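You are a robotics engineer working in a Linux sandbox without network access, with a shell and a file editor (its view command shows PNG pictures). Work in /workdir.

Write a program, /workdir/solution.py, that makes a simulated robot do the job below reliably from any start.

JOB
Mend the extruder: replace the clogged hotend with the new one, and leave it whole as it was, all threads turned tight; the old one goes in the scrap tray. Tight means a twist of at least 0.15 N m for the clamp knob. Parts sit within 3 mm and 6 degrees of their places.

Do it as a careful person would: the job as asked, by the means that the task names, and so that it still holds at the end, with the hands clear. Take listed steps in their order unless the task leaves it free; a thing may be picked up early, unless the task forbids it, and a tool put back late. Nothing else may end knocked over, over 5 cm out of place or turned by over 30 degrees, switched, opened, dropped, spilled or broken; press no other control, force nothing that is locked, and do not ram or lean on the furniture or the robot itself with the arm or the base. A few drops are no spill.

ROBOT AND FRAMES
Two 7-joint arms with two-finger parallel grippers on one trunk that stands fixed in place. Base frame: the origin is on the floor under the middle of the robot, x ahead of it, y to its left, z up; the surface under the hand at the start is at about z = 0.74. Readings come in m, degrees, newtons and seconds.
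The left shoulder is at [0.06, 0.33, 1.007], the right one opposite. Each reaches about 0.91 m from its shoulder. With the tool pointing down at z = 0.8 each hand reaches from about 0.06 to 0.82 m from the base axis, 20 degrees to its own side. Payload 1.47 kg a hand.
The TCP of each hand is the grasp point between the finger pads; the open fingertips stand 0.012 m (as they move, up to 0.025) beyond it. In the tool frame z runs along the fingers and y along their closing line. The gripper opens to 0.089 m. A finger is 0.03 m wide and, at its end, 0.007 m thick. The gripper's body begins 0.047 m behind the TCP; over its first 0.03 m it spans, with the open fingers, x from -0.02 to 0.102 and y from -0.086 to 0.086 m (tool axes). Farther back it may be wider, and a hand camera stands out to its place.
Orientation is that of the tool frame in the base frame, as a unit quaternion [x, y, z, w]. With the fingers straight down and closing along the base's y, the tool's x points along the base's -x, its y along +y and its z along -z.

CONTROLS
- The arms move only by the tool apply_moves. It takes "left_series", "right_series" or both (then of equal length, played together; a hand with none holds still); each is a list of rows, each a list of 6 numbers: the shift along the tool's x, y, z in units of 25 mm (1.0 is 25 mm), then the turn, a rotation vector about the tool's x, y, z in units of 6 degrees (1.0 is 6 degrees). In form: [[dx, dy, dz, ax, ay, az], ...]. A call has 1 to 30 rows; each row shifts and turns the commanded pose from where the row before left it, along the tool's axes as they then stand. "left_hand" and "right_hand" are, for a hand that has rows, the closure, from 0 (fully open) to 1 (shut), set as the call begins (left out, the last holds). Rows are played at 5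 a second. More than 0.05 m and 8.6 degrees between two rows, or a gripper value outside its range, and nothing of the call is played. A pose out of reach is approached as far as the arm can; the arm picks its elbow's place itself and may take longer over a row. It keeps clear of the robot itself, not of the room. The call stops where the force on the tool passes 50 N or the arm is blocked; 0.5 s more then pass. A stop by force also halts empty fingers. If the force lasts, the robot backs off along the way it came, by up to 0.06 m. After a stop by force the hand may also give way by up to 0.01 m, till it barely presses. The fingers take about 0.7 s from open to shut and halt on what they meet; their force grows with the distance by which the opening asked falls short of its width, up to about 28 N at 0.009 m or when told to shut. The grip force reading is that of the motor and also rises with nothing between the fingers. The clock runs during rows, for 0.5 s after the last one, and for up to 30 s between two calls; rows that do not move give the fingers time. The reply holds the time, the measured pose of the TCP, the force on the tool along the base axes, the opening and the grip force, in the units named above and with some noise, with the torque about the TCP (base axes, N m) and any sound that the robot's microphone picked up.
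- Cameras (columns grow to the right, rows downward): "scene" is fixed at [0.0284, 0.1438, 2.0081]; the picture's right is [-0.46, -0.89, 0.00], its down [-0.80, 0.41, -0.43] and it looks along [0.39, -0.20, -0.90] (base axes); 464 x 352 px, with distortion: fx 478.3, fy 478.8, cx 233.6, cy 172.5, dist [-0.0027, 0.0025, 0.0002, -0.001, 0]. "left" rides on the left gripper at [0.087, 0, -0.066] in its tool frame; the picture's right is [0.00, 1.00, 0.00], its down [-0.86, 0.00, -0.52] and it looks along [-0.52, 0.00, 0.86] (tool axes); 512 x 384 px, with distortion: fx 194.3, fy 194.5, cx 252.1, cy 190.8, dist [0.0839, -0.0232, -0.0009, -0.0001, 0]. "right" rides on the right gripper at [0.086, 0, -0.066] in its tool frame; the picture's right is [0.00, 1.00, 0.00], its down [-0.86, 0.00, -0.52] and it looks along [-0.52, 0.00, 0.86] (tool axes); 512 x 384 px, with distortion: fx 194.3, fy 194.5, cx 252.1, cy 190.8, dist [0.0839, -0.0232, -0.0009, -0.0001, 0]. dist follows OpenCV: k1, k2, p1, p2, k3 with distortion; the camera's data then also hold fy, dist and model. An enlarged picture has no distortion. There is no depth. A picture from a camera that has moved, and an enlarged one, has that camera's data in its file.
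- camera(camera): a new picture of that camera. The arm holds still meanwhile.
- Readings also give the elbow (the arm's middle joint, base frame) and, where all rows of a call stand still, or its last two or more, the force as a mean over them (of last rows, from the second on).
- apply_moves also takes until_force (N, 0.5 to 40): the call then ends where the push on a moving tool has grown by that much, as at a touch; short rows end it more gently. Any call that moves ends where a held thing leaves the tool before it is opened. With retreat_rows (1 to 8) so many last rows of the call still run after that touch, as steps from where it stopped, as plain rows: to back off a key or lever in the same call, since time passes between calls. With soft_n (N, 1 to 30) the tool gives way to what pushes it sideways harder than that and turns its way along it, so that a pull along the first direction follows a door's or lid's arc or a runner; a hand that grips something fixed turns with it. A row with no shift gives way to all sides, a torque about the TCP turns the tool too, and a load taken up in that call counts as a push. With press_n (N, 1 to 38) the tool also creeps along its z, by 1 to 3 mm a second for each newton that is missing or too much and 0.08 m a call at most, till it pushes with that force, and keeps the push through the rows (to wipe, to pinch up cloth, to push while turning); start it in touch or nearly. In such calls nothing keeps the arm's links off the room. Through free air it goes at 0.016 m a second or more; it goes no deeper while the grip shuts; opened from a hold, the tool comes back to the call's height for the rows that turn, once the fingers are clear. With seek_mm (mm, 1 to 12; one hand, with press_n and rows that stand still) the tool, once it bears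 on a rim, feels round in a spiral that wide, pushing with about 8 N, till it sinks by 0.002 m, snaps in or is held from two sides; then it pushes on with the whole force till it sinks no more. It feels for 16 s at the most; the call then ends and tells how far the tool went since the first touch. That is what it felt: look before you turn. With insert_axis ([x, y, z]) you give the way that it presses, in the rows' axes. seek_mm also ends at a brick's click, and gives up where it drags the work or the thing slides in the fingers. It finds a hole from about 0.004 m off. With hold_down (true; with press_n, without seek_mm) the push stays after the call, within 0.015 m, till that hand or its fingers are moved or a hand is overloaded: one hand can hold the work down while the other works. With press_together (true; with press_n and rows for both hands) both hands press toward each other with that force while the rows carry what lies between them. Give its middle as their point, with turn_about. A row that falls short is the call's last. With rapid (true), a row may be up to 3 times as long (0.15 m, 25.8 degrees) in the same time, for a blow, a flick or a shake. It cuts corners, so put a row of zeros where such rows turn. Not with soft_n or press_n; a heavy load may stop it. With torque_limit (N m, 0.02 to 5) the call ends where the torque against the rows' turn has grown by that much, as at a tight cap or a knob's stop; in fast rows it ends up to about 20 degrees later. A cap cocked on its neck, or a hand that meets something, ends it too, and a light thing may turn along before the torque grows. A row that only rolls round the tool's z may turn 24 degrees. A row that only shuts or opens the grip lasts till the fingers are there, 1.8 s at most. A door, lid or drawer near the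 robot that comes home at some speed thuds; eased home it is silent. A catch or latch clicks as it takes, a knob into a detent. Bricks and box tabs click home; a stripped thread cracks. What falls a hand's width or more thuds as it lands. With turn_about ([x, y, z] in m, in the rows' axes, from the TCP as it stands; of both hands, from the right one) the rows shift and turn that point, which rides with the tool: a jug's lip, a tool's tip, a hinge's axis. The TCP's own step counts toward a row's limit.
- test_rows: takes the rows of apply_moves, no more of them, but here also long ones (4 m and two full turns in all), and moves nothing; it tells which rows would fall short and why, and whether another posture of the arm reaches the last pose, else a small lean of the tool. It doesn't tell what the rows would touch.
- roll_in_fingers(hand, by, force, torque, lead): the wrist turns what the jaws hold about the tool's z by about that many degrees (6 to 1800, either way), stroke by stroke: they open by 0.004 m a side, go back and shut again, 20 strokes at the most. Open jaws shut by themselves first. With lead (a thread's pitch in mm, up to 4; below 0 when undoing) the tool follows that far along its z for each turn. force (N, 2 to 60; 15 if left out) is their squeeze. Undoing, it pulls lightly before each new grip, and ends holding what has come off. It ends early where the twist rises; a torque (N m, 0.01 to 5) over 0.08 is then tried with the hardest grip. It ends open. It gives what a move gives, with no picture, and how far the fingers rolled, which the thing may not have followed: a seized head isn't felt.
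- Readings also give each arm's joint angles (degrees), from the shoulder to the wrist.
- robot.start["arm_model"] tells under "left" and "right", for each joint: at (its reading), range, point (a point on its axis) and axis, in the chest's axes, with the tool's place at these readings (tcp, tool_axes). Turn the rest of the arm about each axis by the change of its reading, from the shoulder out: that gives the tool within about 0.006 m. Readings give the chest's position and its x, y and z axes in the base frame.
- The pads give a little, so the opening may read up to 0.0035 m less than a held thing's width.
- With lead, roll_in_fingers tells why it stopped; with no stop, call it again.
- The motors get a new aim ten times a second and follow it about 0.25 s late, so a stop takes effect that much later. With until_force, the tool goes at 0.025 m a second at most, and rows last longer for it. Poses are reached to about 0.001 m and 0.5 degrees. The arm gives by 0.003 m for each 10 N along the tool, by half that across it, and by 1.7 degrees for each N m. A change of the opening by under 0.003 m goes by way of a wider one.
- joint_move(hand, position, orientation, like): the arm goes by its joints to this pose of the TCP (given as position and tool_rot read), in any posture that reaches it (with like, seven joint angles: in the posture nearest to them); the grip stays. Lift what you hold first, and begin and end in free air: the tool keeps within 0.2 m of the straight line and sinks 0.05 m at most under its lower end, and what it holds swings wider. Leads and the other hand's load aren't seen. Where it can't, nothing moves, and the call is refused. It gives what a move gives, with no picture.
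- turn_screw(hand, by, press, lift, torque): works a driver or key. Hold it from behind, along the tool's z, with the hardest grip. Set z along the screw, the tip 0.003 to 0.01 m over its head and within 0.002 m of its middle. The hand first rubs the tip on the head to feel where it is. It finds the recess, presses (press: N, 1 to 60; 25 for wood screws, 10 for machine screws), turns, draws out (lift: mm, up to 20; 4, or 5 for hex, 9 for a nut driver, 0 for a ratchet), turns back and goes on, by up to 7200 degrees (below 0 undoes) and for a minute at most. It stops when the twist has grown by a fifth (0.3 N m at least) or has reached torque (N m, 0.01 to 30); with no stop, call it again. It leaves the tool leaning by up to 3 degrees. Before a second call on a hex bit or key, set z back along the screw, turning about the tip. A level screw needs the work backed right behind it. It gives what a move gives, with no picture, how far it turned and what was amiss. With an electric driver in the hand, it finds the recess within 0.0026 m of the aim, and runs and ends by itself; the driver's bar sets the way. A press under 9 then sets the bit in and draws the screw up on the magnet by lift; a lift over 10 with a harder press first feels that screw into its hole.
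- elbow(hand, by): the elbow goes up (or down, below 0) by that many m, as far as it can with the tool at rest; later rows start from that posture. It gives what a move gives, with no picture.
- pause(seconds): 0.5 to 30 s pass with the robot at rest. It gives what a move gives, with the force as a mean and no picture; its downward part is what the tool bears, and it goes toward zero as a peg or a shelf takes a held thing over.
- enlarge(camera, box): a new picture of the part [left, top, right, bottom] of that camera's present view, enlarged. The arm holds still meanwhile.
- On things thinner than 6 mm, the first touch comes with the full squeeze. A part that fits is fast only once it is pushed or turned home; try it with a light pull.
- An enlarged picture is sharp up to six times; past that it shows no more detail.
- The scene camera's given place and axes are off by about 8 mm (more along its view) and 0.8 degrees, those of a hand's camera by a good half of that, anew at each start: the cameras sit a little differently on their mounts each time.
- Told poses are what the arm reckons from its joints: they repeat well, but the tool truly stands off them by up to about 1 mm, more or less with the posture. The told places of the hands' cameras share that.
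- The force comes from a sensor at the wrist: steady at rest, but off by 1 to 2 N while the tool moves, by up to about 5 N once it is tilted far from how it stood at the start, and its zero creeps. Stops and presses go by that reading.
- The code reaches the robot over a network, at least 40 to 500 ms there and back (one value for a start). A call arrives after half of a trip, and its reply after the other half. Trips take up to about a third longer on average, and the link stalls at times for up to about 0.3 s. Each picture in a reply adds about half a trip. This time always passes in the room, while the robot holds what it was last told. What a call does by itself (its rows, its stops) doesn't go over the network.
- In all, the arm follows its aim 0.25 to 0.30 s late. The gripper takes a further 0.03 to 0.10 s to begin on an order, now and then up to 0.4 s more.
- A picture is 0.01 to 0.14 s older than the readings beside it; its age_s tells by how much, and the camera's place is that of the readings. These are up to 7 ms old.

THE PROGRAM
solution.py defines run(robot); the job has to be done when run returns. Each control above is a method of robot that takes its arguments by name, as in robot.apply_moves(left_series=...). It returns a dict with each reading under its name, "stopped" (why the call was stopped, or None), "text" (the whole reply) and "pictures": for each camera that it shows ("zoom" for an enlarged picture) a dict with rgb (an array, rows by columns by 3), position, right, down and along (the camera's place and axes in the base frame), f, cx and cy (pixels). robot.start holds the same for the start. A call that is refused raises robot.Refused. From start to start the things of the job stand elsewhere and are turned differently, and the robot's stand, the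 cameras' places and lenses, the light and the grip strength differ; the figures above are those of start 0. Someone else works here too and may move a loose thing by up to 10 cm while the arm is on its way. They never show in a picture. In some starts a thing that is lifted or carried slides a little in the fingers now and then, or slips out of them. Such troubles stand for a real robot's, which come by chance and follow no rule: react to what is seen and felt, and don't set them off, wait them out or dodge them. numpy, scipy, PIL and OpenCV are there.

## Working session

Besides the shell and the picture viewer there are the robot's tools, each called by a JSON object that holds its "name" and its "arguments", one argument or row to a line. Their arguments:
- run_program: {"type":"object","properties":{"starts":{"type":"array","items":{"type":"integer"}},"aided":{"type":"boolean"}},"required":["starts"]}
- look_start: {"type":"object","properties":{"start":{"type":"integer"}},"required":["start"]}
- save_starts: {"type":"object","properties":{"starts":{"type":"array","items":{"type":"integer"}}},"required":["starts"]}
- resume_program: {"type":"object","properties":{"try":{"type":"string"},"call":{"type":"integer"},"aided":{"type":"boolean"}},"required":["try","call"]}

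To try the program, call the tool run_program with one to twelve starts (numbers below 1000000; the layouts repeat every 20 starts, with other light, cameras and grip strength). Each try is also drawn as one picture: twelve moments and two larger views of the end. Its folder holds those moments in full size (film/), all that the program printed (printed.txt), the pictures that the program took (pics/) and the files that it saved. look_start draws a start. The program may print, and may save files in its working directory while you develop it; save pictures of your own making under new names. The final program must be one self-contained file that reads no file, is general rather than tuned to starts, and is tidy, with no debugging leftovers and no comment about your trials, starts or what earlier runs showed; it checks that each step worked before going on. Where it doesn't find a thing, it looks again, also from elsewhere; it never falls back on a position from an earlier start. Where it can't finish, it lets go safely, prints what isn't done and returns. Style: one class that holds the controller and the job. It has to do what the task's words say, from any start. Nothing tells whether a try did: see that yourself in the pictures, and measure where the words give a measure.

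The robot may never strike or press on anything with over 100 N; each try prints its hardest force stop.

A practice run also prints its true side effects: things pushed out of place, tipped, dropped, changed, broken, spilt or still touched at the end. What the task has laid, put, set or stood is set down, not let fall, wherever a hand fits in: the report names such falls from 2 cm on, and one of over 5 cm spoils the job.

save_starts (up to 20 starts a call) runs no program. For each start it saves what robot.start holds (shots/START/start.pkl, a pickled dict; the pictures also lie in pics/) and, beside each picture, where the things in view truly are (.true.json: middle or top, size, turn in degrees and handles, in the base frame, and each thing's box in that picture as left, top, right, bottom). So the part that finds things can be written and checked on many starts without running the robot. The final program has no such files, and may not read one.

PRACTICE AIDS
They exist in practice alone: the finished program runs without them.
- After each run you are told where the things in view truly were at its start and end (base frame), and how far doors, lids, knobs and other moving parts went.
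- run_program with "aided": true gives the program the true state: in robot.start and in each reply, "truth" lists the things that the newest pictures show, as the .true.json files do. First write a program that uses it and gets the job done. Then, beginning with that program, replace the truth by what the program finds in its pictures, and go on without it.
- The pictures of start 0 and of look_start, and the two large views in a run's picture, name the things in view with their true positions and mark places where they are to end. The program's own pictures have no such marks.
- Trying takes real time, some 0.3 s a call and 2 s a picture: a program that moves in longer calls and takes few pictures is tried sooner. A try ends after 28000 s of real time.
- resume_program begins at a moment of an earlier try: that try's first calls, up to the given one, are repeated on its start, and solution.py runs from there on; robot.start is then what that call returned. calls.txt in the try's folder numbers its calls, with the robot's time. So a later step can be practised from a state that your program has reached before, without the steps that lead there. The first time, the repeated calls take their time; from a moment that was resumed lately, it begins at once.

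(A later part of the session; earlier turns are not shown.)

```bash
cd /workdir/dev; cat p2_vision.py
```

```text
class Mender:
    """The controller and the job."""

    def __init__(self, robot):
        self.robot = robot
        self.reply = robot.start
        self.aim = {hand: self.tool(hand) for hand in SHOULDER}
        self.checks = dict.fromkeys(SHOULDER, 3)    # of the aim against the readings, since the last stop
        self.home = dict(self.aim)
        self.arm = robot.start["arm_model"]["right"]
        self.busy = set(SHOULDER)
        self.gain, self.mount, self.error = {}, {}, {}
        self.calibrated = set()
        self.places = {}            # name: (what carries it: None, "body" or a hand; its pose in that frame)
        self.mat = np.zeros(MAP_SIZE, bool)
        self.worker = "right"
        self.tight = set()
        self.misses = 0             # tries at seating the held part since it was gripped
        self.random = np.random.default_rng(0)

    def call(self, control, **arguments):
        """Use one of the robot's controls, and keep the newest readings."""
        self.reply = {**self.reply, **getattr(self.robot, control)(**arguments)}
        return self.reply

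    # ---------------------------------------------------------------- where things are

    def tool(self, hand):
        return pose(self.reply[hand + "_position"], Rotation.from_quat(self.reply[hand + "_tool_rot"]).as_matrix())

    def frame(self, carrier):
        return np.eye(4) if carrier is None else self.tool(carrier) if carrier in SHOULDER else self.where(carrier)

    def where(self, name):
        carrier, T = self.places[name]
        return self.frame(carrier) @ T

    def note(self, name, T, carrier=None):
        self.places[name] = carrier, inv(self.frame(carrier)) @ T

    def middle(self, name):
        return apply(self.where(name), PARTS[name].shape.middle)

    def outline(self, name):
        return apply(self.where(name), PARTS[name].shape.points)

    def with_parts(self, name):
        """The thing and what is fitted to it, as models with their poses in its frame."""
        return [(PARTS[name].shape, np.eye(4))] + [
            (PARTS[other].shape, T) for other, (carrier, T) in self.places.items() if carrier == name]

    def surroundings(self, name, view):
        """All else that the view may show."""
        return view.fingers + [(PARTS[other].shape, self.where(other)) for other, (carrier, _) in self.places.items()
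                               if name not in (other, carrier)]

    def in_tray(self, points):
        return "tray" in self.places and (abs(apply(inv(self.where("tray")), points)[:, :2]) < (0.064, 0.054)).all()

    def resting(self, name, T):
        """The pose T, moved up or down so that the thing stands on the mat or on the tray's floor."""
        points = apply(T, PARTS[name].shape.points)
        ground = TABLE + 4 * MM * (name not in ("tray", "body") and self.in_tray(points.mean(0)[None]))
        return raised(T, ground - points[:, 2].min())

    # ---------------------------------------------------------------- pictures

    def view_from(self, hand, picture):
        """A picture made ready for fitting: no distortion, no colour cast, the camera's error taken out."""
        rgb, f, centre = picture["rgb"], picture["f"], np.array([picture["cx"], picture["cy"]])
        if picture.get("dist") is not None:
            lens, plain = (np.array([[f, 0, centre[0]], [0, fy, centre[1]], [0, 0, 1]]) for fy in (picture["fy"], f))
            rgb = cv2.undistort(rgb, lens, np.array(picture["dist"]), None, plain)
        axes = np.c_[picture["right"], picture["down"], picture["along"]]
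        told = pose(picture["position"], Rotation.from_matrix(axes).as_matrix())
        if hand not in self.gain:
            pixels = rgb.reshape(-1, 3).astype(float)
            red, green, blue = pixels.T
            bluish = (blue > 1.25 * red) & (blue > 1.08 * green) & (blue > 40) & (blue < 200)
            self.gain[hand] = MAT_RGB / np.median(pixels[bluish], axis=0) if bluish.any() else np.ones(3)
            self.mount[hand] = Record(T=inv(self.tool(hand)) @ told, f=f, centre=centre, size=rgb.shape[1::-1])
            self.error[hand] = np.eye(4)
        tone = np.log((rgb * self.gain[hand]).astype(np.float32) + 12) @ TO_TONE.T
        return Record(hand=hand, told=told, T=told @ self.error[hand], f=f, centre=centre, tone=tone, blurred={},
                      size=rgb.shape[1::-1], fingers=[(fingers(self.reply[hand + "_finger_gap"]), self.tool(hand))])

    def look(self, hand, point, span):
        """An enlarged view that shows `span` to each side of the point."""
        mount = self.mount[hand]
        x, y, z = apply(inv(self.tool(hand) @ mount.T @ self.error[hand]), point)
        size = np.array(mount.size)
        half = size / 2 * np.clip(span * mount.f / max(z, 0.02) / (size[1] / 2), 1 / 6, 1)
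        at = np.clip(np.array([x, y]) / max(z, 0.02) * mount.f + mount.centre, half, size - half)
        self.call("enlarge", camera=hand, box=[int(round(edge)) for edge in (*(at - half), *(at + half))])
        self.check_aim(hand)
        return self.view_from(hand, self.reply["pictures"]["zoom"])

    def look_round(self, hand):
        """The camera's whole view; it also adds to the map of the mat."""
        return self.chart(self.view_from(hand, self.call("camera", camera=hand)["pictures"][hand]))

    def chart(self, view):
        pixels, depth = self.project(view, np.c_[CELLS, np.full(len(CELLS), TABLE)])
        shown = np.flatnonzero(self.inside(view, pixels) & (depth > 0.05) & (depth < 0.7))
        u, v = np.round(pixels[shown]).astype(int).T
        self.mat.flat[shown[self.likeness(self.blur(view, 1.0)[v, u], MATERIAL["mat"]) > 0.55]] = True
        return view

    @staticmethod
    def project(view, points):
        P = apply(inv(view.T), points)
        return P[..., :2] / np.maximum(P[..., 2:], 1e-3) * view.f + view.centre, P[..., 2]

    @staticmethod
    def inside(view, pixels):
        return ((pixels > 4) & (pixels < np.subtract(view.size, 5))).all(-1)

    @staticmethod
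    def rays(view, pixels):
        return np.c_[(pixels - view.centre) / view.f, np.ones(len(pixels))] @ view.T[:3, :3].T

    @staticmethod
    def blur(view, by):
        by = round(by * 4) / 4
        if by not in view.blurred:
            view.blurred[by] = cv2.GaussianBlur(view.tone, (0, 0), by)
        return view.blurred[by]

    @staticmethod
    def likeness(tone, material):
        """From 0 to 1: how well a tone suits the material."""
        return 1 / (1 + ((((tone - TONES[material]) / SPREADS[material]) ** 2).sum(-1) / 6) ** 2)

    def cast(self, view, things, pixels):
        """What these pixels would show: the depth, the material, and which of the things it is (-1: none)."""
        rays = self.rays(view, pixels)
        depth, material, which = np.full(len(rays), np.inf), np.zeros(len(rays), int), np.full(len(rays), -1)
        units = rays / norm(rays, axis=1)[:, None]
        for i, (shape, T) in enumerate(things):
            middle = apply(T, shape.middle) - view.T[:3, 3]
            near = np.flatnonzero(middle @ middle - (units @ middle) ** 2 < shape.radius ** 2)
            if not len(near):
                continue
            slope = rays[near] @ T[:3, :3] @ shape.normals.T + 1e-12
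            reach = (shape.depths - shape.normals @ apply(inv(T), view.T[:3, 3])) / slope
            entries = np.where(slope < 0, reach, -np.inf)
            enter = np.maximum.reduceat(entries, shape.first, axis=1)
            leave = np.minimum.reduceat(np.where(slope > 0, reach, np.inf), shape.first, axis=1)
            hits = np.where((enter < leave) & (enter > 0), enter, np.inf)
            front = hits.min(1) < depth[near]
            face = np.where(shape.solid == hits[front].argmin(1)[:, None], entries[front], -np.inf).argmax(1)
            depth[near[front]], material[near[front]], which[near[front]] = hits[front].min(1), shape.materials[face], i
        return depth, material, which

    def drawn(self, view, things, others=(), count=30):
        """A grid of points on the things where the camera sees them, their materials, and the grid's step."""
        corners = self.project(view, np.vstack([apply(T, shape.points[::5]) for shape, T in things]))[0]
        low, high = corners.min(0), corners.max(0)
        step = np.sqrt(np.prod(high - low + 1)) / count
        pixels = np.mgrid[low[0]:high[0]:step, low[1]:high[1]:step].reshape(2, -1).T
        depth, material, which = self.cast(view, [*things, *others], pixels)
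        own = (which >= 0) & (which < len(things))
        return view.T[:3, 3] + self.rays(view, pixels[own]) * depth[own, None], material[own], step

    def edges(self, view, things, others, reach):
        """Points on the things' visible edges, each with how far the picture's edge lies from it."""
        P, along = [], []
        for shape, T in things:
            facing = (shape.normals @ apply(inv(T), view.T[:3, 3]) > shape.depths)[shape.faces]
            used = np.where(shape.outline_only, facing[:, 0] != facing[:, 1], facing.any(1))
            P.append(apply(T, shape.points[used]))
            along.append(shape.tangents[used] @ T[:3, :3].T)
        P, along = np.vstack(P), np.vstack(along)
        pixels, depth = self.project(view, P)
        across = (self.project(view, P + along * 1e-4)[0] - pixels)[:, ::-1] * (1, -1)
        across /= norm(across, axis=1)[:, None] + 1e-12
        aside = across * (0.03 * MM * view.f / np.maximum(depth, 0.02))[:, None]
        nearest, material, which = (a.reshape(2, -1) for a in self.cast(
            view, [*things, *others], np.vstack([pixels + aside, pixels - aside])))
        shown = (self.inside(view, pixels) & (depth > 0.02) & (nearest.min(0) > depth - 1.5 * MM)
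                 & ((which >= 0) & (which < len(things))).any(0) & (material[0] != material[1])
                 & (material != MATERIAL["hand"]).all(0))
        if shown.sum() < 15:
            return None
        P, pixels, depth, across = P[shown], pixels[shown], depth[shown], across[shown]
        step = TONES[material[0, shown]] - TONES[material[1, shown]]
        size = norm(step, axis=1)
        span = max(2.5, reach * view.f / np.median(depth))
        blur = max(0.75, span / 8)
        ticks = np.arange(-12, 13) * span / 10
        at = (pixels[:, None] + ticks[:, None] * across[:, None]).astype(np.float32)
        profile = cv2.remap(self.blur(view, blur), at, None, cv2.INTER_LINEAR, borderMode=cv2.BORDER_REPLICATE)
        profile = np.einsum("ntc,nc->nt", profile, step / size[:, None])
        rise = (profile[:, 2:] - profile[:, :-2]) / (span / 5) * 2.5 * np.hypot(blur, 1)
        peak = (rise[:, 1:-1] >= rise[:, 2:]) & (rise[:, 1:-1] >= rise[:, :-2])
        merit = peak * np.tanh(1.5 * rise[:, 1:-1] / size[:, None]) * np.exp(-0.85 * (ticks[2:-2] / span) ** 2)
        best = merit.argmax(1)
        before, top, after = (rise[np.arange(len(best)), best + k] for k in range(3))
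        shift = np.clip((before - after) / np.minimum(2 * (before - 2 * top + after), -1e-9), -0.5, 0.5)
        strength = (merit.max(1) > 0) * np.clip((top - 0.04) / 0.15, 0, 1) * np.clip(3 * top / size, 0, 1)
        normal = np.c_[across, -(across * (pixels - view.centre)).sum(1) / view.f] @ view.T[:3, :3].T
        return Record(points=P, normal=normal, strength=strength, pixel=np.median(depth) / view.f,
                      miss=(ticks[2:-2][best] + shift * span / 10) * depth / view.f)

    def fit(self, name, view, guess, spread, axes=np.eye(3), reach=4 * MM):
        """The pose near `guess` at which the thing's edges lie on the picture's, and how well they do (0 to 1).

        `spread` is how far it may be off, along and about `axes`, in mm and degrees.
        """
        shape, fitted, others = PARTS[name].shape, self.with_parts(name)[1:], self.surroundings(name, view)
        about = pose(apply(guess, shape.middle), axes)
        stiffness = 1 / (spread * UNITS) ** 2

        def settle(change, spans):
            for span in spans:
                T = about @ pose(change[:3], change[3:]) @ inv(about) @ guess
                own, rest = [(span > MM and shape.rough or shape, T)], [(s, T @ at) for s, at in fitted] + others
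                edges = self.edges(view, own, rest, span)
                if edges is None:
                    return Record(T=guess, change=change, match=0, edge=0, cover=0)
                normal = edges.normal @ axes
                J = np.c_[normal, np.cross(apply(inv(about), edges.points) - change[:3], normal)]
                scale = max(span / 3, 0.6 * edges.pixel)
                weight = edges.strength / (1 + (edges.miss / scale) ** 2) / (2 * scale) ** 2
                known = J.T @ (J * weight[:, None])
                change = change + np.linalg.solve(known + np.diag(stiffness),
                                                  J.T @ (weight * edges.miss) - stiffness * change)
            edge = np.mean((abs(edges.miss) < max(0.5 * MM, edges.pixel)) & (edges.strength > 0.3))
            points, material, _ = self.drawn(view, own, rest)
            pixels = self.project(view, points)[0]
            shown = self.inside(view, pixels)
            u, v = np.round(pixels[shown]).astype(int).T
            counts = np.bincount(material[shown])
            alike = np.bincount(material[shown], self.likeness(view.tone[v, u], material[shown]))
            cover = min((alike / np.maximum(counts, 1))[counts > max(20, shown.sum() / 12)], default=0)
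            match = np.clip(cover + 0.2, edge - 0.2, edge)      # glare may wash the colours out
            return Record(T=T, change=change, match=match, edge=edge, cover=cover, about=about, known=known)

        fits = [settle(np.zeros(6), [*np.geomspace(reach, 1.2 * MM, 8), MM, MM, MM, MM])]
        if shape.rough and fits[0].match > 0.3:
            fin = np.r_[axes.T @ fits[0].T[:3, 0] * FIN * MM, 0, 0, 0]
            fits += [settle(fits[0].change + side * fin, [MM] * 5) for side in (-1, 1)]
        return max(fits, key=lambda fit: fit.edge + fit.cover)

    def align(self, name, view, evidence, guess, spread, axes=np.eye(3), rounds=6):
        """Shift and turn the thing till its colours cover their like in the picture. Gives a score and the pose."""
        things = [(shape.rough or shape, guess @ T) for shape, T in self.with_parts(name)]
        points, material, step = self.drawn(view, things, count=24)
        marked = material == PARTS[name].colour
        weight = (step * self.project(view, points)[1]) ** 2 * (1 + marked * len(marked) / max(marked.sum(), 1))
        about = pose(apply(guess, PARTS[name].shape.middle), axes)
        points, mean, wide = apply(inv(about), points), np.zeros(6), spread * UNITS
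        for _ in range(rounds):
            tried = mean + wide * self.random.standard_normal((100, 6))
            turned = points @ Rotation.from_rotvec(-tried[:, 3:]).as_matrix()
            pixels, depth = self.project(view, apply(about, turned + tried[:, None, :3]))
            shown = self.inside(view, pixels) & (depth > 0.02)
            u, v = np.round(pixels * shown[..., None]).astype(int).transpose(2, 0, 1)
            score = (shown * evidence[material, v, u] / np.maximum(depth, 0.02) ** 2) @ weight
            score -= 0.01 * abs(score) * ((tried / spread / UNITS) ** 2).sum(1)
            best = tried[np.argsort(-score)[:12]]
            mean, wide = best.mean(0), 0.75 * best.std(0) + 0.25 * wide
        return score.max(), about @ pose(mean[:3], mean[3:]) @ inv(about) @ guess

    def on_table(self, hand):
        """How a thing that rests on the table may be off its guessed pose, as this camera sees it."""
        height, tilt = (0.4, 0.15) if hand in self.calibrated else (6, 0.7)
        return np.array([10, 10, height, tilt, tilt, 15])

    def evidence(self, name, view):
        """For each material and pixel: how much better it suits the picture than what is known to be there."""
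        grid = np.mgrid[1:view.size[0]:3, 1:view.size[1]:3].T
        behind = self.cast(view, self.surroundings(name, view), grid.reshape(-1, 2))[1].reshape(grid.shape[:2])
        behind = cv2.resize(behind.astype(np.uint8), view.size, interpolation=cv2.INTER_NEAREST)
        explained = self.likeness(view.tone, behind) + 0.15
        hidden = cv2.dilate(np.uint8(behind == MATERIAL["hand"]), np.ones((5, 5))) > 0
        return np.array([np.where(hidden, 0, self.likeness(view.tone, m) - explained) for m in range(len(MATERIALS))])

    def patches(self, name, view, evidence):
        """Places by the mat where the thing's colour shows, in a patch of about its size."""
        info = PARTS[name]
        mask = evidence[info.colour] > 0.3
        join = max(1, round(0.1 * info.shape.radius * view.f / (view.T[2, 3] - TABLE + 0.05)))
        labels = ndimage.label(cv2.dilate(np.uint8(mask), np.ones((2 * join + 1,) * 2)))[0]
        mat, found = self.likeness(self.blur(view, 1.0), MATERIAL["mat"]) > 0.55, []
        for label in np.flatnonzero(np.bincount(labels[mask], minlength=1) > 5):
            pixels = np.argwhere((labels == label) & mask)[:, ::-1]
            spot = self.on_level(view, pixels.mean(0), TABLE + 0.015)
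            pixel = self.project(view, spot)[1] / view.f
            share = len(pixels) * pixel ** 2 / info.patch
            if pixel > 0 and 0.1 < share < 4 and 0.15 < spot[0] < 0.95 and abs(spot[1]) < 0.75:
                low, high = (np.maximum(bound, 0).astype(int) for bound in (
                    pixels.min(0) - 0.015 / pixel, pixels.max(0) + 0.015 / pixel))
                ground = max(mat[low[1]:high[1], low[0]:high[0]].mean(), 0.3 * self.in_tray(spot[None]))
                found += [(abs(np.log(share)) - 2 * ground, spot)] if ground > 0.08 else []
        return [spot for _, spot in sorted(found, key=lambda patch: patch[0])[:4]]

    def search(self, name, view):
        """Look for the thing all over the view, lying in any way. Gives the best fit, or None."""
        info, evidence, near = PARTS[name], self.evidence(name, view), self.on_table(view.hand)
        far = np.r_[[info.shape.radius / 3 / MM] * 2, near[2:]]
        spots = self.patches(name, view, evidence)
        spots += [apply(self.where(name), info.mark)] if name in self.places else []
        guesses = [self.resting(name, pose(spot - apply(rest, info.mark)) @ rest)
                   for spot in spots for rest in self.rests(name)]
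        guesses = sorted((self.align(name, view, evidence, T, far, rounds=4) for T in guesses), key=lambda g: -g[0])
        fits = []
        for score, T in guesses[:3]:
            if score > max(0, 0.5 * guesses[0][0]):
                for share in (2, 4):
                    T = self.align(name, view, evidence, T, far / share)[1]
                fits.append(self.fit(name, view, T, near))
        return max((fit for fit in fits if fit.match > 0.6 and fit.cover > 0.3), key=lambda fit: fit.match, default=None)

    def on_level(self, view, pixel, height):
        ray = self.rays(view, pixel[None])[0]
        return view.T[:3, 3] + ray * (height - view.T[2, 3]) / min(ray[2], -1e-3)

    def rests(self, name):
        """The ways in which the thing may lie."""
        last = heading(self.where(name)) + 180 if name in self.places else 0
        half = PARTS[name].turns // 2
        return [spin(last + yaw) for yaw in range(-half, half or 1, 30)]

    def level(self, name, T):
        """The pose of a thing that was seen on the table, with the camera's tilt and height error taken out."""
        up = T[2, :3]
        rest = max(self.rests(name), key=lambda rest: rest[2, :3] @ up)
        tilt = between(T[:3, :3] @ rest[2, :3], (0, 0, 1))
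        return self.resting(name, turned(T, apply(T, PARTS[name].shape.middle), tilt))

    def solve_camera(self, hand, name, sightings):
        """Set the camera's error on its mount so that several views of a thing agree. Gives what is left over."""
        start, middle = self.where(name), PARTS[name].shape.middle
        roots = [np.linalg.cholesky(fit.known + 1e-6 * np.eye(6)).T for _, fit in sightings]

        def misfit(x):
            error, thing = pose(x[:3], x[3:6]), start @ pose((*x[6:8], 0), (0, 0, x[8]))
            rows = [x[:3] / (5 * MM), x[3:6] / (0.5 * DEG)]
            for (view, fit), root in zip(sightings, roots):
                seen = view.T @ inv(view.told @ error) @ thing
                rows.append(root @ offset(inv(fit.about) @ seen @ inv(fit.T) @ fit.about) / 2)
            return np.concatenate(rows)

        x = least_squares(misfit, np.zeros(9), x_scale=MM, loss="soft_l1").x
        self.error[hand] = pose(x[:3], x[3:6])
        self.note(name, start @ pose((*x[6:8], 0), (0, 0, x[8])))
        pairs = [(apply(inv(view.T) @ fit.T, middle), apply(inv(view.told @ self.error[hand]), self.middle(name)))
                 for view, fit in sightings]
        return max(norm(np.cross(seen / norm(seen), solved)) for seen, solved in pairs)
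```

```bash
cd /workdir/dev; cat p3_motion.py
```

```text
    # ---------------------------------------------------------------- moving

    def play(self, hand, poses, gap=None, **options):
        """Take the tool through the poses, a row for each. False if it was stopped on the way."""
        if gap is not None:
            options[hand + "_hand"] = float(np.clip(1 - gap / WIDEST, 0, 1))
        poses = [T for a, b in zip([self.aim[hand], *poses], poses) for T in self.straight(a, b, 0.048, 24)]
        rows = np.round([offset(inv(a) @ b) / ROW for a, b in zip([self.aim[hand], *poses], poses)], 6)
        if ((norm(rows[:, 3:], axis=1) > 1.4) & rows[:, :5].any(1)).any():
            options["rapid"] = True
        for first in range(0, len(rows), 30):
            options[hand + "_series"] = rows[first:first + 30].tolist()
            if self.call("apply_moves", **options)["stopped"]:
                push = np.clip(self.reply[hand + "_wrist_force"][2], -5, 5)
                self.aim[hand], self.checks[hand] = raised(self.tool(hand), -push * GIVE), 0
                return False
        self.aim[hand] = poses[-1]
        return True

    def check_aim(self, hand):
        """A stop leaves the commanded pose unsure; in free air the readings tell it again."""
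        self.checks[hand] += 1
        way = offset(inv(self.aim[hand]) @ self.tool(hand))
        share = 1 if norm(way[:3]) > 2 * MM else 1 / min(self.checks[hand], 4)
        self.aim[hand] = self.aim[hand] @ pose(way[:3] * share, way[3:] * share)

    def grip(self, hand, gap):
        """Move the fingers with the arm at rest. Gives the opening that they come to."""
        self.play(hand, [self.aim[hand]], gap)
        return self.reply[hand + "_finger_gap"]

    def feel(self, hand):
        """The upward force on the tool at rest."""
        return self.call("pause", seconds=0.5)[hand + "_mean force"][2]

    @staticmethod
    def straight(start, end, step, turn=8):
        """Poses along the straight way between two that differ little in their turn."""
        way = offset(inv(start) @ end)
        count = int(np.ceil(max(1, norm(way[:3]) / step, norm(way[3:]) / (turn * DEG)) - 1e-4))
        return [start @ pose(*np.split(way * (i + 1) / count, 2)) for i in range(count)]

    def across(self, hand, start, end, step):
        """Poses along an eased way between two, with the wrist rolling the way round that its joint allows."""
        last_joint = self.reply[hand + "_joint angles"][6]
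        near = (160 - last_joint if hand == "right" else 178 + last_joint) + bearing(hand, start[:3, 3])
        yaws = near + wrapped(heading(start) - near), roll(hand, end) + bearing(hand, end[:3, 3])
        a, b = (np.r_[T[:3, 3], yaw, offset(inv(downward(T[:3, 3], yaw)) @ T)[3:]] for T, yaw in zip((start, end), yaws))
        count = int(1 + 1.5 * max(norm((b - a)[:3]) / step, abs(b[3] - a[3]) / 22, norm((b - a)[4:]) / (8 * DEG)))
        poses = []
        for u in np.arange(1, count + 1) / count:
            share = u * u * (3 - 2 * u)
            now = a + (b - a) * share
            now[2] = a[2] + (b - a)[2] * (share ** 3 if b[2] < a[2] else 1 - (1 - share) ** 3)
            poses.append(downward(now[:3], now[3]) @ pose(turn=now[4:]))
        return poses

    def load(self, hand):
        return next((name for name, (carrier, _) in self.places.items() if carrier == hand), None)

    def passing(self, hand, T):
        """The pose T, raised if need be so that the hand and its load pass over what lies below."""
        name, lowest = self.load(hand), HOVER
        if name:
            own = apply(T @ self.places[name][1], PARTS[name].shape.points)
            others = np.vstack([self.outline(other) for other in self.places if other != name])
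            near = norm(others[:, :2] - own[:, :2].mean(0), axis=1) < PARTS[name].shape.radius + 0.03
            lowest = T[2, 3] - own[:, 2].min() + others[near, 2].max(initial=TABLE + 0.012) + SLIDE
        return raised(T, max(0, lowest - T[2, 3]))

    def route(self, hand, target):
        """Poses that lead over everything to a pose at or above the target."""
        name, start, end = self.load(hand), self.passing(hand, self.aim[hand]), self.passing(hand, target)
        way = self.across(hand, start, end, 0.02 if name else 0.045)
        if name:
            heights = [self.passing(hand, raised(T, TABLE - T[2, 3]))[2, 3] for T in way]
            heights = np.r_[start[2, 3], ndimage.maximum_filter1d(heights, 3), end[2, 3]]
            rows = np.arange(len(heights))
            heights = (heights - 8 * MM * abs(rows - rows[:, None])).max(1)
            way = [raised(T, height - T[2, 3]) for T, height in zip(way, heights[1:])]
            way += self.straight(way[-1], end, 0.01)[:-1]
        rise = self.straight(self.aim[hand], start, 0.02) + [start] if start[2, 3] > self.aim[hand][2, 3] + MM else []
        return rise + way + [end]

    def go(self, hand, target, gap=None):
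        """Go over everything on the way to a pose at or above the target. False if the hand's load fell."""
        name = self.load(hand)
        for _ in range(2):
            if hand == "right":
                self.tuck_elbow(target, gap)
            way = self.route(hand, target)
            arrived = self.play(hand, way, gap)
            if name and not self.holds(hand, name):
                return False
            if arrived and norm(self.tool(hand)[:3, 3] - way[-1][:3, 3]) < 0.01:
                return True
            if not arrived and "blocked" not in self.reply["stopped"]:
                break
            self.aim[hand] = self.tool(hand)
        raise RuntimeError(f"the {hand} arm did not get where it had to go")

    def travel(self, hand, target, gap=None):
        """Go to the target, with the other arm taken out of the way first."""
        for other in self.busy - {hand}:
            y = self.home[other][1, 3]
            place = np.array([0.35, 0.42, 1.05] if other == "left" else [0.32, min(y, -0.27), 1.05])
            self.go(other, downward(place, bearing(other, place) + 40))
        self.busy = {hand}
        return self.go(hand, target, gap)

    def elbow_track(self, poses):
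        """Where the right elbow would go on this way: the arm follows it by the least turns of its joints."""
        turns, track = np.subtract(self.reply["right_joint angles"], self.arm["at"]) * DEG, []
        for T in np.repeat(poses, 3, axis=0):
            link, points, axes = pose(self.reply["chest position"]), [], []
            for point, axis, turn in zip(np.array(self.arm["point"]), np.array(self.arm["axis"]), turns):
                points.append(apply(link, point))
                axes.append(link[:3, :3] @ axis)
                link = link @ turned(np.eye(4), point, axis * turn)
            tool = link @ pose(self.arm["tcp"], np.transpose(self.arm["tool_axes"]))
            J = np.c_[np.cross(axes, tool[:3, 3] - points), axes].T
            way = np.r_[(T - tool)[:3, 3], offset(T @ inv(tool))[3:]]
            turns = turns + J.T @ np.linalg.solve(J @ J.T + 1e-3 * np.eye(6), way)
            track.append(points[3])
        return np.array(track)

    def tuck_elbow(self, target, gap):
        """Swing the right elbow in, if the way to the target or a roll of the wrist there takes it toward the wall."""
        for _ in range(3):
            way = self.route("right", target)
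            track = self.elbow_track(way)
            spare = inward(track[-1], way[-1]) - SWING * (ROLL[1] - roll("right", way[-1]))
            if spare > 0 and track[:, 1].min() > SHOULDER["right"][1]:
                return
            if inward(self.reply["right_elbow"], self.aim["right"]) > 0.015:
                self.play("right", self.straight(self.aim["right"], self.passing("right", self.aim["right"]), 0.02))
                self.call("elbow", hand="right", by=-0.025)
            elif self.load("right"):
                return
            else:
                self.flip_elbow(gap)
            self.aim["right"], self.checks["right"] = self.tool("right"), 0

    def flip_elbow(self, gap):
        """Take the right elbow over to the inner side, well above the middle of the mat."""
        T = self.over("right", self.mat_centre(), TABLE + 0.2, 40)
        self.play("right", self.route("right", T), gap)
        angles = self.reply["right_joint angles"]
        like = np.array([bearing("right", T[:3, 3]) + 60, 30, -60, angles[3], 30, angles[5], angles[6] - 20])
        if angles[1] < 0:
            like[:3] = wrapped(like[0] + 180), -like[1], wrapped(like[2] + 180)
        self.call("joint_move", hand="right", position=T[:3, 3].tolist(), like=like.tolist(),
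                  orientation=Rotation.from_matrix(T[:3, :3]).as_quat().tolist())

    def lower(self, hand, target, beyond=0, force=3):
        """Go down to the target, or a little beyond, until something is felt. Gives how far above it that was."""
        for _ in range(2):
            start, end = self.aim[hand], raised(target, -beyond)
            height = start[2, 3] - target[2, 3]
            over, slow = (raised(target, by) for by in (max(height - 3 * MM, 0), min(max(height - 3 * MM, 0), 4 * MM)))
            way = self.straight(start, over, 5 * MM)
            way += self.straight(over, slow, 5 * MM) if height > 7.5 * MM else []
            way += self.straight(way[-1], end, 2 * MM if beyond else 4 * MM)
            if self.play(hand, way, until_force=force) or self.tool(hand)[2, 3] < target[2, 3] + MM:
                break
        return self.tool(hand)[2, 3] - target[2, 3]

    def holds(self, hand, name):
        """Whether the part is still between the fingers; if not, it is taken to lie below them."""
        if abs(self.reply[hand + "_finger_gap"] - PARTS[name].width) < 5 * MM:
            return True
        if norm(offset(inv(self.where("body") @ PARTS[name].seat) @ self.where(name))[:2]) < 0.01:
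            self.places[name] = "body", PARTS[name].seat
        else:
            self.note(name, self.resting(name, self.where(name)))
        return False

    def release(self, hand, name, carrier=None):
        self.note(name, self.where(name), carrier)
        self.grip(hand, PARTS[name].opening)

    # ---------------------------------------------------------------- where the hands can go

    def margin(self):
        """For each cell of the map, how far it lies inside the open part of the mat."""
        clear = self.mat.copy()
        for name, (carrier, _) in self.places.items():
            if carrier is None:
                clear.flat[norm(CELLS - self.middle(name)[:2], axis=1) < 0.6 * PARTS[name].shape.radius] = True
        clear = ndimage.distance_transform_edt(ndimage.distance_transform_edt(~clear) <= 6) > 6
        labels = ndimage.label(clear)[0]
        clear = ndimage.binary_fill_holes(labels == np.bincount(labels[clear]).argmax())
        return (ndimage.distance_transform_edt(clear) - ndimage.distance_transform_edt(~clear)) * CELL

    def mat_centre(self):
        return CELLS[self.margin().ravel() > 0].mean(0)

    def room(self, T, margin):
        """How far the gripper's body stays from what stands round the mat."""
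        points = apply(T, GRIPPER)
        inside = ndimage.map_coordinates(margin, ((points[:, :2] - MAP_CORNER) / CELL).T, order=1, mode="nearest")
        wall = CELLS[margin.ravel() > 0, 1].min()
        return min((inside + LEAN * (points[:, 2] - TABLE)).min(), points[:, 1].min() - wall)

    def finger_room(self, name, T):
        """How far the open fingers stay from other things when they go down to T."""
        others = [self.outline(other) for other, (carrier, _) in self.places.items() if name not in (other, carrier)]
        x, y, z = apply(inv(T), np.vstack(others)).T
        half = PARTS[name].opening / 2
        apart = np.hypot(np.maximum(abs(x) - 0.015, 0), np.maximum(abs(abs(y) - half - 5 * MM) - 5 * MM, 0))
        return apart[z < fingertip(2 * half)].min(initial=0.02)

    @staticmethod
    def reaches(hand, T):
        wrist = apply(T, (0, 0, -WRIST))[:2]
        return 0.2 < norm(wrist - SHOULDER[hand]) < REACH + 5 * MM and ROLL[0] <= roll(hand, T) <= ROLL[1]

    @staticmethod
    def leaning(hand, T, opening):
        """The pose T, leaned out about the fingertips if it lies too far off for upright fingers."""
        x, y = way = T[:2, 3] - SHOULDER[hand]
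        angle = np.clip((norm(way) - REACH) / WRIST, 0, 25 * DEG)
        leaned = turned(T, apply(T, (0, 0, 0.02)), np.array([y, -x, 0]) * angle / norm(way))
        return raised(leaned, abs(leaned[2, 1] - T[2, 1]) * opening / 2)

    @staticmethod
    def over(hand, point, height, wrist):
        """The tool above a point, or as near as the arm gets, with the wrist at this roll."""
        way = point[:2] - SHOULDER[hand]
        limit = np.sqrt((REACH - 0.01) ** 2 - (height - TABLE - 0.02) ** 2)
        place = SHOULDER[hand] + way * np.clip(norm(way), 0.28, limit) / norm(way)
        return downward((*place, height), bearing(hand, place) + wrist)

    def free_spot(self, name, hands):
        """The nearest place on the mat where the part and these hands have room."""
        lack = np.maximum(0.12 - self.margin().ravel(), 0) / 3
        for other in set(self.places) - {name}:
            apart = norm(CELLS - self.middle(other)[:2], axis=1) - PARTS[other].shape.radius
            lack += np.maximum(PARTS[name].shape.radius + 0.03 - apart, 0)
        for hand in hands:
            out = norm(CELLS - SHOULDER[hand], axis=1)
            lack += np.maximum(out - (REACH - 0.1), 0) + np.maximum(0.36 - out, 0)
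        return CELLS[(norm(CELLS - self.middle(name)[:2], axis=1) + 30 * lack).argmin()]
```

```bash
cd /workdir/dev; sed -n 1,290p p4_job.py
```

```text
    # ---------------------------------------------------------------- finding things

    def spot(self, hand, name):
        """Look for the thing from where the hand is now."""
        view = self.look_round(hand)
        for place in self.patches(name, view, self.evidence(name, view)):
            view = self.look(hand, place, 1.7 * PARTS[name].shape.radius + 0.015)
            if name in self.places and name not in ("body", "tray") and self.on_seat(name, view):
                return True
            fit = self.search(name, view)
            if fit:
                self.note(name, self.level(name, fit.T))
                return True
        return False

    def find(self, hand, name):
        """Look for the thing from here, from above where it was last, and then from all over the mat."""
        if self.spot(hand, name):
            return
        lookouts = [(self.middle(name), 0.16)] if name in self.places else []
        for point, height in lookouts + [(self.mat_centre() + (0, side), 0.22) for side in (0, 0.15, -0.15)]:
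            for wrist in (40, 160, 280):
                T = self.over(hand, point, TABLE + height, wrist)
                if self.room(T, self.margin()) > 0.01:
                    self.travel(hand, T)
                    if self.spot(hand, name):
                        return
        raise RuntimeError(f"the {name} was not to be seen")

    def refit(self, name, view):
        """Bring the place of a thing that stands on the table up to date. Gives the fit, or None if it isn't seen."""
        fit = self.fit(name, view, self.where(name), self.on_table(view.hand))
        if fit.match < 0.7:
            fit = max(fit, self.search(name, view) or fit, key=lambda fit: fit.match)
        if fit.match < 0.55:
            return None
        self.note(name, self.level(name, fit.T))
        return fit

    def on_seat(self, name, view):
        """Bring up to date how the part sits in the extruder. False if the view doesn't show it there."""
        seat, spread = self.where("body") @ PARTS[name].seat, np.array([0.7, 0.7, 2, 1, 1, 1])
        fit = self.fit(name, view, seat, spread, reach=3 * MM)
        if fit.match < 0.7:
            fit = max(fit, self.fit(name, view, raised(seat, THREAD), spread, reach=3 * MM), key=lambda fit: fit.match)
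        if fit.match > 0.5:
            self.note(name, fit.T, "body")
        return fit.match > 0.5

    def see(self, hand, name):
        """Check where the thing lies, from close by. False if it had to be searched for."""
        base = self.places[name][0] or name
        view = self.look(hand, self.middle(base), PARTS[base].shape.radius + 0.012)
        if not self.refit(base, view):
            self.find(hand, base)
        elif base == name or self.on_seat(name, view):
            return True
        else:
            self.note(name, self.resting(name, self.where(name)))
            self.find(hand, name)
        return False

    def see_held(self, hand, name, view):
        """Bring up to date how the part sits in the fingers. False if the view doesn't tell."""
        guess, axes = self.where(name), self.tool(hand)[:3, :3]
        fit = self.fit(name, view, guess, np.array([0.7, 0.7, 0.5, 0.3, 0.4, 0.5]), axes, reach=2.5 * MM)
        if fit.edge < 0.8 or norm(fit.change[:3]) > 1.5 * MM:
            for pitch in (0, -10, 10):
                spread = np.array([3, 0.7, 3, 0.3, 5 if pitch else 0.7, 0.5])
                for down in (0, 4, 8, 12):
                    T = raised(turned(guess, self.middle(name), axes[:, 1] * pitch * DEG), -down * MM)
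                    slid = self.fit(name, view, T, spread, axes, reach=3 * MM)
                    slid.edge -= 0.05 * bool(pitch)
                    fit = max(fit, slid, key=lambda fit: fit.edge)
        if fit.edge > 0.55:
            self.note(name, fit.T, hand)
        return fit.edge > 0.55

    def survey(self):
        """Find the extruder, the tray and the new hotend, and choose the hand that does the work."""
        for hand in SHOULDER:
            self.chart(self.view_from(hand, self.robot.start["pictures"][hand]))
        for name in ("old hotend", "clamp", "shroud", *KNOBS):
            self.places[name] = "body", PARTS[name].seat
        for name, hands in (("body", "right left"), ("tray", "left right"), ("new hotend", "left right")):
            if not any(self.spot(hand, name) for hand in hands.split()):
                self.find("right", name)
        if norm(self.where("body")[:2, 3] - SHOULDER["right"]) > REACH:
            self.worker = "left"
        self.calibrate(self.worker)

    def calibrate(self, hand):
        """Work out how the hand's camera really sits, from views of one thing from four sides."""
        name = "body" if hand == self.worker else "tray"
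        for _ in range(3):
            self.error[hand], sightings = np.eye(4), []
            for wrist, ahead, height in ((20, 0.01, 0.12), (110, -0.02, 0.1), (200, 0.02, 0.1), (290, -0.01, 0.12)):
                T = self.over(hand, self.middle(name), TABLE + height, wrist) @ pose((ahead, 0, 0))
                self.travel(hand, T, WIDEST)
                view = self.look(hand, self.middle(name), PARTS[name].shape.radius + 0.012)
                fit = self.refit(name, view)
                if fit:
                    sightings.append((view, self.fit(name, view, fit.T, self.on_table(hand))))
                    self.look_round(hand)
                else:
                    self.find(hand, name)
            sightings = [(view, fit) for view, fit in sightings if fit.match > 0.55]
            if len(sightings) >= 3 and self.solve_camera(hand, name, sightings) < 1.5 * MM:
                self.calibrated.add(hand)
                return
        raise RuntimeError(f"the {hand} camera's views of the {name} did not agree")

    # ---------------------------------------------------------------- picking up

    def takers(self, goal):
        """The hands that can take a part to this goal."""
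        if goal != "tray":
            return [self.worker]
        away = {hand: norm(self.middle("tray")[:2] - SHOULDER[hand]) for hand in SHOULDER}
        return [hand for hand in SHOULDER if away[hand] < REACH + 0.01] or [min(away, key=away.get)]

    def choose_grip(self, name, goal):
        """The best hand for the part, and its pose when it grips."""
        info, margin, options = PARTS[name], self.margin(), []
        seated = self.places[name][0] == "body"
        for hand in [self.worker] if seated else SHOULDER:
            for turn in range(0, 360, 15 if name in KNOBS else 180):
                T = self.where(name) @ info.hold @ spin(turn)
                T = downward(T[:3, 3], heading(T)) if seated else self.leaning(hand, T, info.opening)
                if not self.reaches(hand, T):
                    continue
                cost = 3 * (hand not in self.takers(goal)) + (hand not in self.busy)
                cost += 2 * (turn and info.turns == 360 and (seated or goal == "seat") and name != "body")
                cost += 200 * max(0, -self.room(T, margin)) + 12 * norm(T[2, :2])
                cost += 0 if seated else 500 * max(0, 4 * MM - self.finger_room(name, T))
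                wanted = ROLL[0] if seated and name in KNOBS and goal == "aside" else roll(hand, self.aim[hand])
                options.append((cost + abs(roll(hand, T) - wanted) / 600, hand, T))
        if not options:
            raise RuntimeError(f"the {name} lies out of reach")
        return min(options, key=lambda option: option[0])[1:]

    def come_to(self, name, goal):
        """Hover over the part, having just seen it. Gives the hand and its pose for the grip."""
        hand, T = self.choose_grip(name, goal)
        for _ in range(5):
            if hand not in self.calibrated:
                self.calibrate(hand)
            self.travel(hand, T, PARTS[name].opening)
            seen = self.see(hand, name)
            before, (hand, T) = hand, self.choose_grip(name, goal)
            way = offset(inv(self.aim[hand]) @ T)
            if seen and hand == before and norm(way[:2]) < 0.01 and norm(way[3:]) < 20 * DEG:
                return hand, T
        raise RuntimeError(f"the {name} did not stay where it was seen")

    def pick(self, hand, name, T):
        """Grip the part and lift it clear."""
        info, seated = PARTS[name], self.places[name][0] == "body"
        if self.lower(hand, T, force=4) > 2 * MM:
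            return
        part = self.where(name)
        if name in KNOBS and seated:
            if not self.unscrew(hand, name):
                return
            part = raised(self.where("body") @ info.seat, THREAD)
            part[:2, 3] = self.tool(hand)[:2, 3]
        else:
            self.grip(hand, info.width - FIRM)
        if abs(self.reply[hand + "_finger_gap"] - info.width) > 4 * MM:
            self.grip(hand, info.opening)
            return
        tool = self.tool(hand)
        middle, closing = apply(part, info.shape.middle), tool[:3, 1]
        part = pose(-closing * apply(inv(tool), middle)[1]) @ turned(part, middle, between(closing * (1, 1, 0), closing))
        if info.turns < 360:
            part = part @ spin(heading(tool) - heading(part @ info.hold))
        self.note(name, part, hand)
        self.misses, start = 0, self.aim[hand]
        end = raised(start, 0.027) if seated else self.passing(hand, start)
        self.play(hand, self.straight(start, end, 5 * MM), until_force=12)
        self.holds(hand, name)

    # ---------------------------------------------------------------- putting down

    def placing(self, hand, name, spot, taker):
        """The tool's pose that stands the held part on this spot, turned so that `taker` can pick it up."""
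        info, margin, options = PARTS[name], self.margin(), []
        level = self.level(name, self.where(name))
        for turn in range(0, 360, 15):
            part = spin(turn) @ level
            part = self.resting(name, pose((*spot - apply(part, info.shape.middle)[:2], 0)) @ part)
            T = self.leaning(hand, part @ inv(self.places[name][1]), PARTS[name].opening)
            if self.reaches(hand, T):
                cost = abs(roll(hand, T) - roll(hand, self.aim[hand])) / 180 + 200 * max(0, 0.01 - self.room(T, margin))
                if taker and name not in KNOBS:
                    cost += 5 * (not ROLL[0] + 20 < roll(taker, part @ info.hold) < ROLL[1] - 20)
                options.append((cost, T))
        if not options:
            raise RuntimeError(f"there is no place in reach for the {name}")
        return min(options, key=lambda option: option[0])[1]

    def set_down(self, hand, name, spot, taker=None):
        """Lower the held part onto the spot below the hand and let go of it."""
        self.see_held(hand, name, self.look(hand, self.middle(name), PARTS[name].shape.radius + 0.02))
        short = self.lower(hand, self.placing(hand, name, spot, taker), beyond=6 * MM, force=2.5)
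        if self.holds(hand, name) and short < 0.02:
            self.release(hand, name)
            self.note(name, self.level(name, self.where(name)))

    def set_aside(self, hand, name, taker):
        spot = self.free_spot(name, {hand, taker})
        if self.travel(hand, self.placing(hand, name, spot, taker)):
            self.set_down(hand, name, spot, taker)

    def scrap(self, hand, name):
        spot = self.middle("tray")[:2]
        if self.travel(hand, self.placing(hand, name, spot, None)):
            if not self.refit("tray", self.look(hand, self.middle("tray"), TRAY.radius + 0.02)):
                self.find(hand, "tray")
            elif norm(self.middle("tray")[:2] - spot) < 0.008:
                self.set_down(hand, name, spot)

    def seating(self, hand, name):
        """The tool's pose at which the held part sits in the extruder."""
        T = self.where("body") @ PARTS[name].seat @ inv(self.places[name][1])
        if name in KNOBS:
            stud = self.where("body") @ PARTS[name].seat
            T = stud @ spin(ROLL[1] - roll(hand, T)) @ inv(stud) @ T
        return T

    def well_held(self, name):
        """Whether the part sits in the fingers as it has to for fitting."""
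        slid = offset(self.places[name][1] @ PARTS[name].hold)
        return norm(slid[3:]) < 5 * DEG and slid[2] < 3.5 * MM

    def line_up(self, hand, name):
        """See the extruder and the held part in one view. False if the hand is not over the seat."""
        view = self.look(hand, (self.middle("body") + self.middle(name)) / 2, BODY.radius)
        held = self.see_held(hand, name, view)
        if not self.refit("body", view):
            self.find(hand, "body")
            return False
        if not held or not self.well_held(name):
            self.set_aside(hand, name, hand)
            return False
        way = offset(inv(self.seating(hand, name)) @ self.tool(hand))
        return norm((self.seating(hand, name) - self.tool(hand))[:2, 3]) < 6 * MM and norm(way[3:]) < 8 * DEG

    def seat(self, hand, name):
        """Lay the held part into the extruder; a knob is then screwed down."""
        knob = name in KNOBS
        approach = 0.012 if knob else 0.028
        if not self.travel(hand, raised(self.seating(hand, name), approach)):
            return
        if self.tool(hand)[2, 3] > self.seating(hand, name)[2, 3] + approach + 5 * MM:
            if not self.line_up(hand, name) or self.lower(hand, raised(self.seating(hand, name), approach)) > 2 * MM:
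                return
        if not self.holds(hand, name) or not self.line_up(hand, name):
            return
        self.misses += 1
        short = self.lower(hand, raised(self.seating(hand, name), THREAD * knob), beyond=2 * MM)
        if not self.holds(hand, name) or short > 1.5 * MM:
            return
        if knob:
            self.screw_on(hand, name)
        else:
            self.release(hand, name)
            self.places[name] = "body", PARTS[name].seat

    # ---------------------------------------------------------------- the knobs

    def stroke(self, hand, axis, wrist, press, gap, **options):
        """Grip, bear down so that the extruder stays put, and turn about an upright axis. False if stopped."""
        start, about = self.aim[hand], pose((*axis[:2], 0))
        degrees = wrist - roll(hand, start)
        count = int(abs(degrees) / 24.01) + 1
        way = [about @ spin(degrees * i / count) @ inv(about) @ start for i in range(count + 1)]
        return self.play(hand, [start] * 3 + [raised(T, -press * GIVE) for T in way] + way[-1:], gap, **options)

    def wind(self, hand, name, wrist, place):
        """Let go of the knob, and roll the wrist to where the next stroke begins, with the TCP at this place."""
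        start = self.aim[hand]
        centred, degrees = downward(place, heading(start)), wrist - roll(hand, start)
        count = int(abs(degrees) / 24.01) + 1
        way = [centred @ spin(-degrees * (i + 1) / count) for i in range(count)]
        self.play(hand, [start, start, *self.straight(start, centred, 0.01), *way], PARTS[name].opening)
        self.check_aim(hand)

    def unscrew(self, hand, name):
        """Undo the knob between the open fingers. True once it is held and has come free."""
```

```bash
cd /workdir/dev; sed -n '291,$p' p4_job.py
```

```text
        width, place = PARTS[name].width, self.aim[hand][:3, 3]
        self.tight.discard(name)
        for count in range(13):
            self.wind(hand, name, ROLL[0], place)
            unloaded = self.feel(hand) if count >= 7 else None
            self.stroke(hand, place, ROLL[1], 2.5 if count else 11, width - FIRM)
            if abs(self.reply[hand + "_finger_gap"] - width) > 4 * MM:
                break
            if unloaded is not None:
                start = self.aim[hand]
                self.play(hand, [raised(start, 2.5 * MM)])
                free = unloaded - self.feel(hand) < 1.2
                self.play(hand, [start])
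                if free:
                    return True
        self.grip(hand, PARTS[name].opening)
        return False

    def screw_on(self, hand, name):
        """Start the knob with a light grip, run it down its stud, and tighten it."""
        width = PARTS[name].width
        place = (self.where("body") @ PARTS[name].seat @ PARTS[name].hold)[:3, 3] + (0, 0, 2.5 * MM)
        for _ in range(13):
            press, squeeze = (3, 4 * MM) if self.load(hand) else (7, FIRM)
            stopped = not self.stroke(hand, place, ROLL[0], press, width - squeeze, torque_limit=0.08)
            self.places[name] = "body", PARTS[name].seat
            if abs(self.reply[hand + "_finger_gap"] - width) > 4 * MM or stopped and self.tighten(hand, name, place):
                break
            self.wind(hand, name, ROLL[1], place)
        self.grip(hand, PARTS[name].opening)

    def tighten(self, hand, name, place):
        """Turn the knob on step by step, reading the twist that it bears at rest. False if it is still loose."""
        self.wind(hand, name, np.clip(roll(hand, self.aim[hand]), ROLL[0] + 110, ROLL[1]), place)
        zero, twists = self.reply[hand + "_wrist_torque"][2], []
        self.grip(hand, PARTS[name].width - FIRM)
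        for count in range(32):
            lack = BEAR - self.reply[hand + "_wrist_force"][2]
            room = self.tool(hand)[2, 3] > place[2] - 4 * MM
            self.play(hand, [raised(self.aim[hand], -0.8 * GIVE * (lack if room else min(lack, 0))) @ spin(3 * (count > 0))])
            twists.append(self.reply[hand + "_wrist_torque"][2] - zero)
            if count >= 3 and np.mean(twists[-4:]) >= TIGHT + 0.05 or count == 8 and np.mean(twists[-6:]) < 0.04:
                break
        twist = np.convolve(twists, np.ones(4) / 4, "valid").max()
        self.play(hand, [raised(self.aim[hand], self.reply[hand + "_wrist_force"][2] * GIVE)])
        if twist > TIGHT + 0.02:
            self.tight.add(name)
            print(f"The {name} bears a twist of {twist:.2f} N m.")
        return twist > TIGHT / 2

    # ---------------------------------------------------------------- the job

    def is_at(self, name, goal):
        carrier, T = self.places[name]
        if goal == "aside":
            return carrier is None
        if goal == "tray":
            return carrier is None and self.in_tray(self.outline(name))
        points = PARTS[name].shape.points
        if carrier != "body" or name in KNOBS and name not in self.tight:
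            return False
        if name in KNOBS:
            points = points.mean(0)[None]
        return norm(apply(T, points) - apply(PARTS[name].seat, points), axis=1).max() < 2.5 * MM

    def put(self, hand, name, goal):
        """Take the held part to its goal, or to where it can be picked up in the way that the goal needs."""
        takers = self.takers(goal)
        if goal == "tray" and hand in takers:
            self.scrap(hand, name)
        elif goal == "seat" and hand in takers and self.misses < 2 and self.well_held(name):
            self.seat(hand, name)
        else:
            self.set_aside(hand, name, takers[0])

    def bring(self, name, goal):
        """Move the part until a look shows it at its goal."""
        for _ in range(24):
            carrier = self.places[name][0]
            if carrier in SHOULDER:
                self.put(carrier, name, goal)
                continue
            hand, T = self.come_to(name, goal)
            if self.is_at(name, goal):
                return
            loose = name in KNOBS and goal == "seat" and self.places[name][0] == "body" and name not in self.tight
            if not loose:
                self.pick(hand, name, T)
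            elif self.lower(hand, T, force=4) < 2 * MM:
                self.screw_on(hand, name)
        raise RuntimeError(f"the {name} did not get there in many tries")

    def put_back(self, stand):
        """Turning the knobs drags the extruder round a little: slide it back, unless someone has moved it."""
        for _ in range(3):
            hand, T = self.come_to("body", "seat")
            way = offset(inv(self.where("body")) @ stand)
            if norm(way[:2]) > 0.035 or norm(way[:2]) < 3 * MM and abs(way[5]) < 3 * DEG:
                return
            if self.lower(hand, T, force=4) < 2 * MM:
                self.grip(hand, PARTS["body"].width - FIRM)
                start = self.aim[hand]
                self.note("body", self.where("body"), hand)
                self.play(hand, self.straight(start, stand @ inv(self.where("body")) @ start, 4 * MM, 4), until_force=10)
                self.release(hand, "body")

    def clear_hands(self):
        """Set down whatever is held, and lift the hands away from the work."""
        for hand in list(self.busy):
            name = self.load(hand)
            try:
                if name:
                    self.set_aside(hand, name, hand)
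            except (RuntimeError, self.robot.Refused) as trouble:
                print(f"The {name} could not be set aside: {trouble}.")
            if self.load(hand):
                self.lower(hand, raised(self.aim[hand], TABLE - self.outline(name)[:, 2].min()))
                self.release(hand, name)
            start = self.aim[hand]
            self.play(hand, self.straight(start, raised(start, max(TABLE + 0.16 - start[2, 3], 0)), 0.02))

    def mend(self):
        steps = list(STEPS)
        try:
            self.survey()
            stand = self.where("body")
            while steps:
                self.bring(*steps[0])
                del steps[0]
            self.put_back(stand)
            print("The extruder is mended, and the old hotend lies in the scrap tray.")
        except (RuntimeError, self.robot.Refused) as trouble:
            print(f"Stopped: {trouble}.")
            for name, goal in steps:
                print(f"Not done: the {name} has not been {GOALS[goal]}.")
        finally:
            self.clear_hands()


def run(robot):
    Mender(robot).mend()
```

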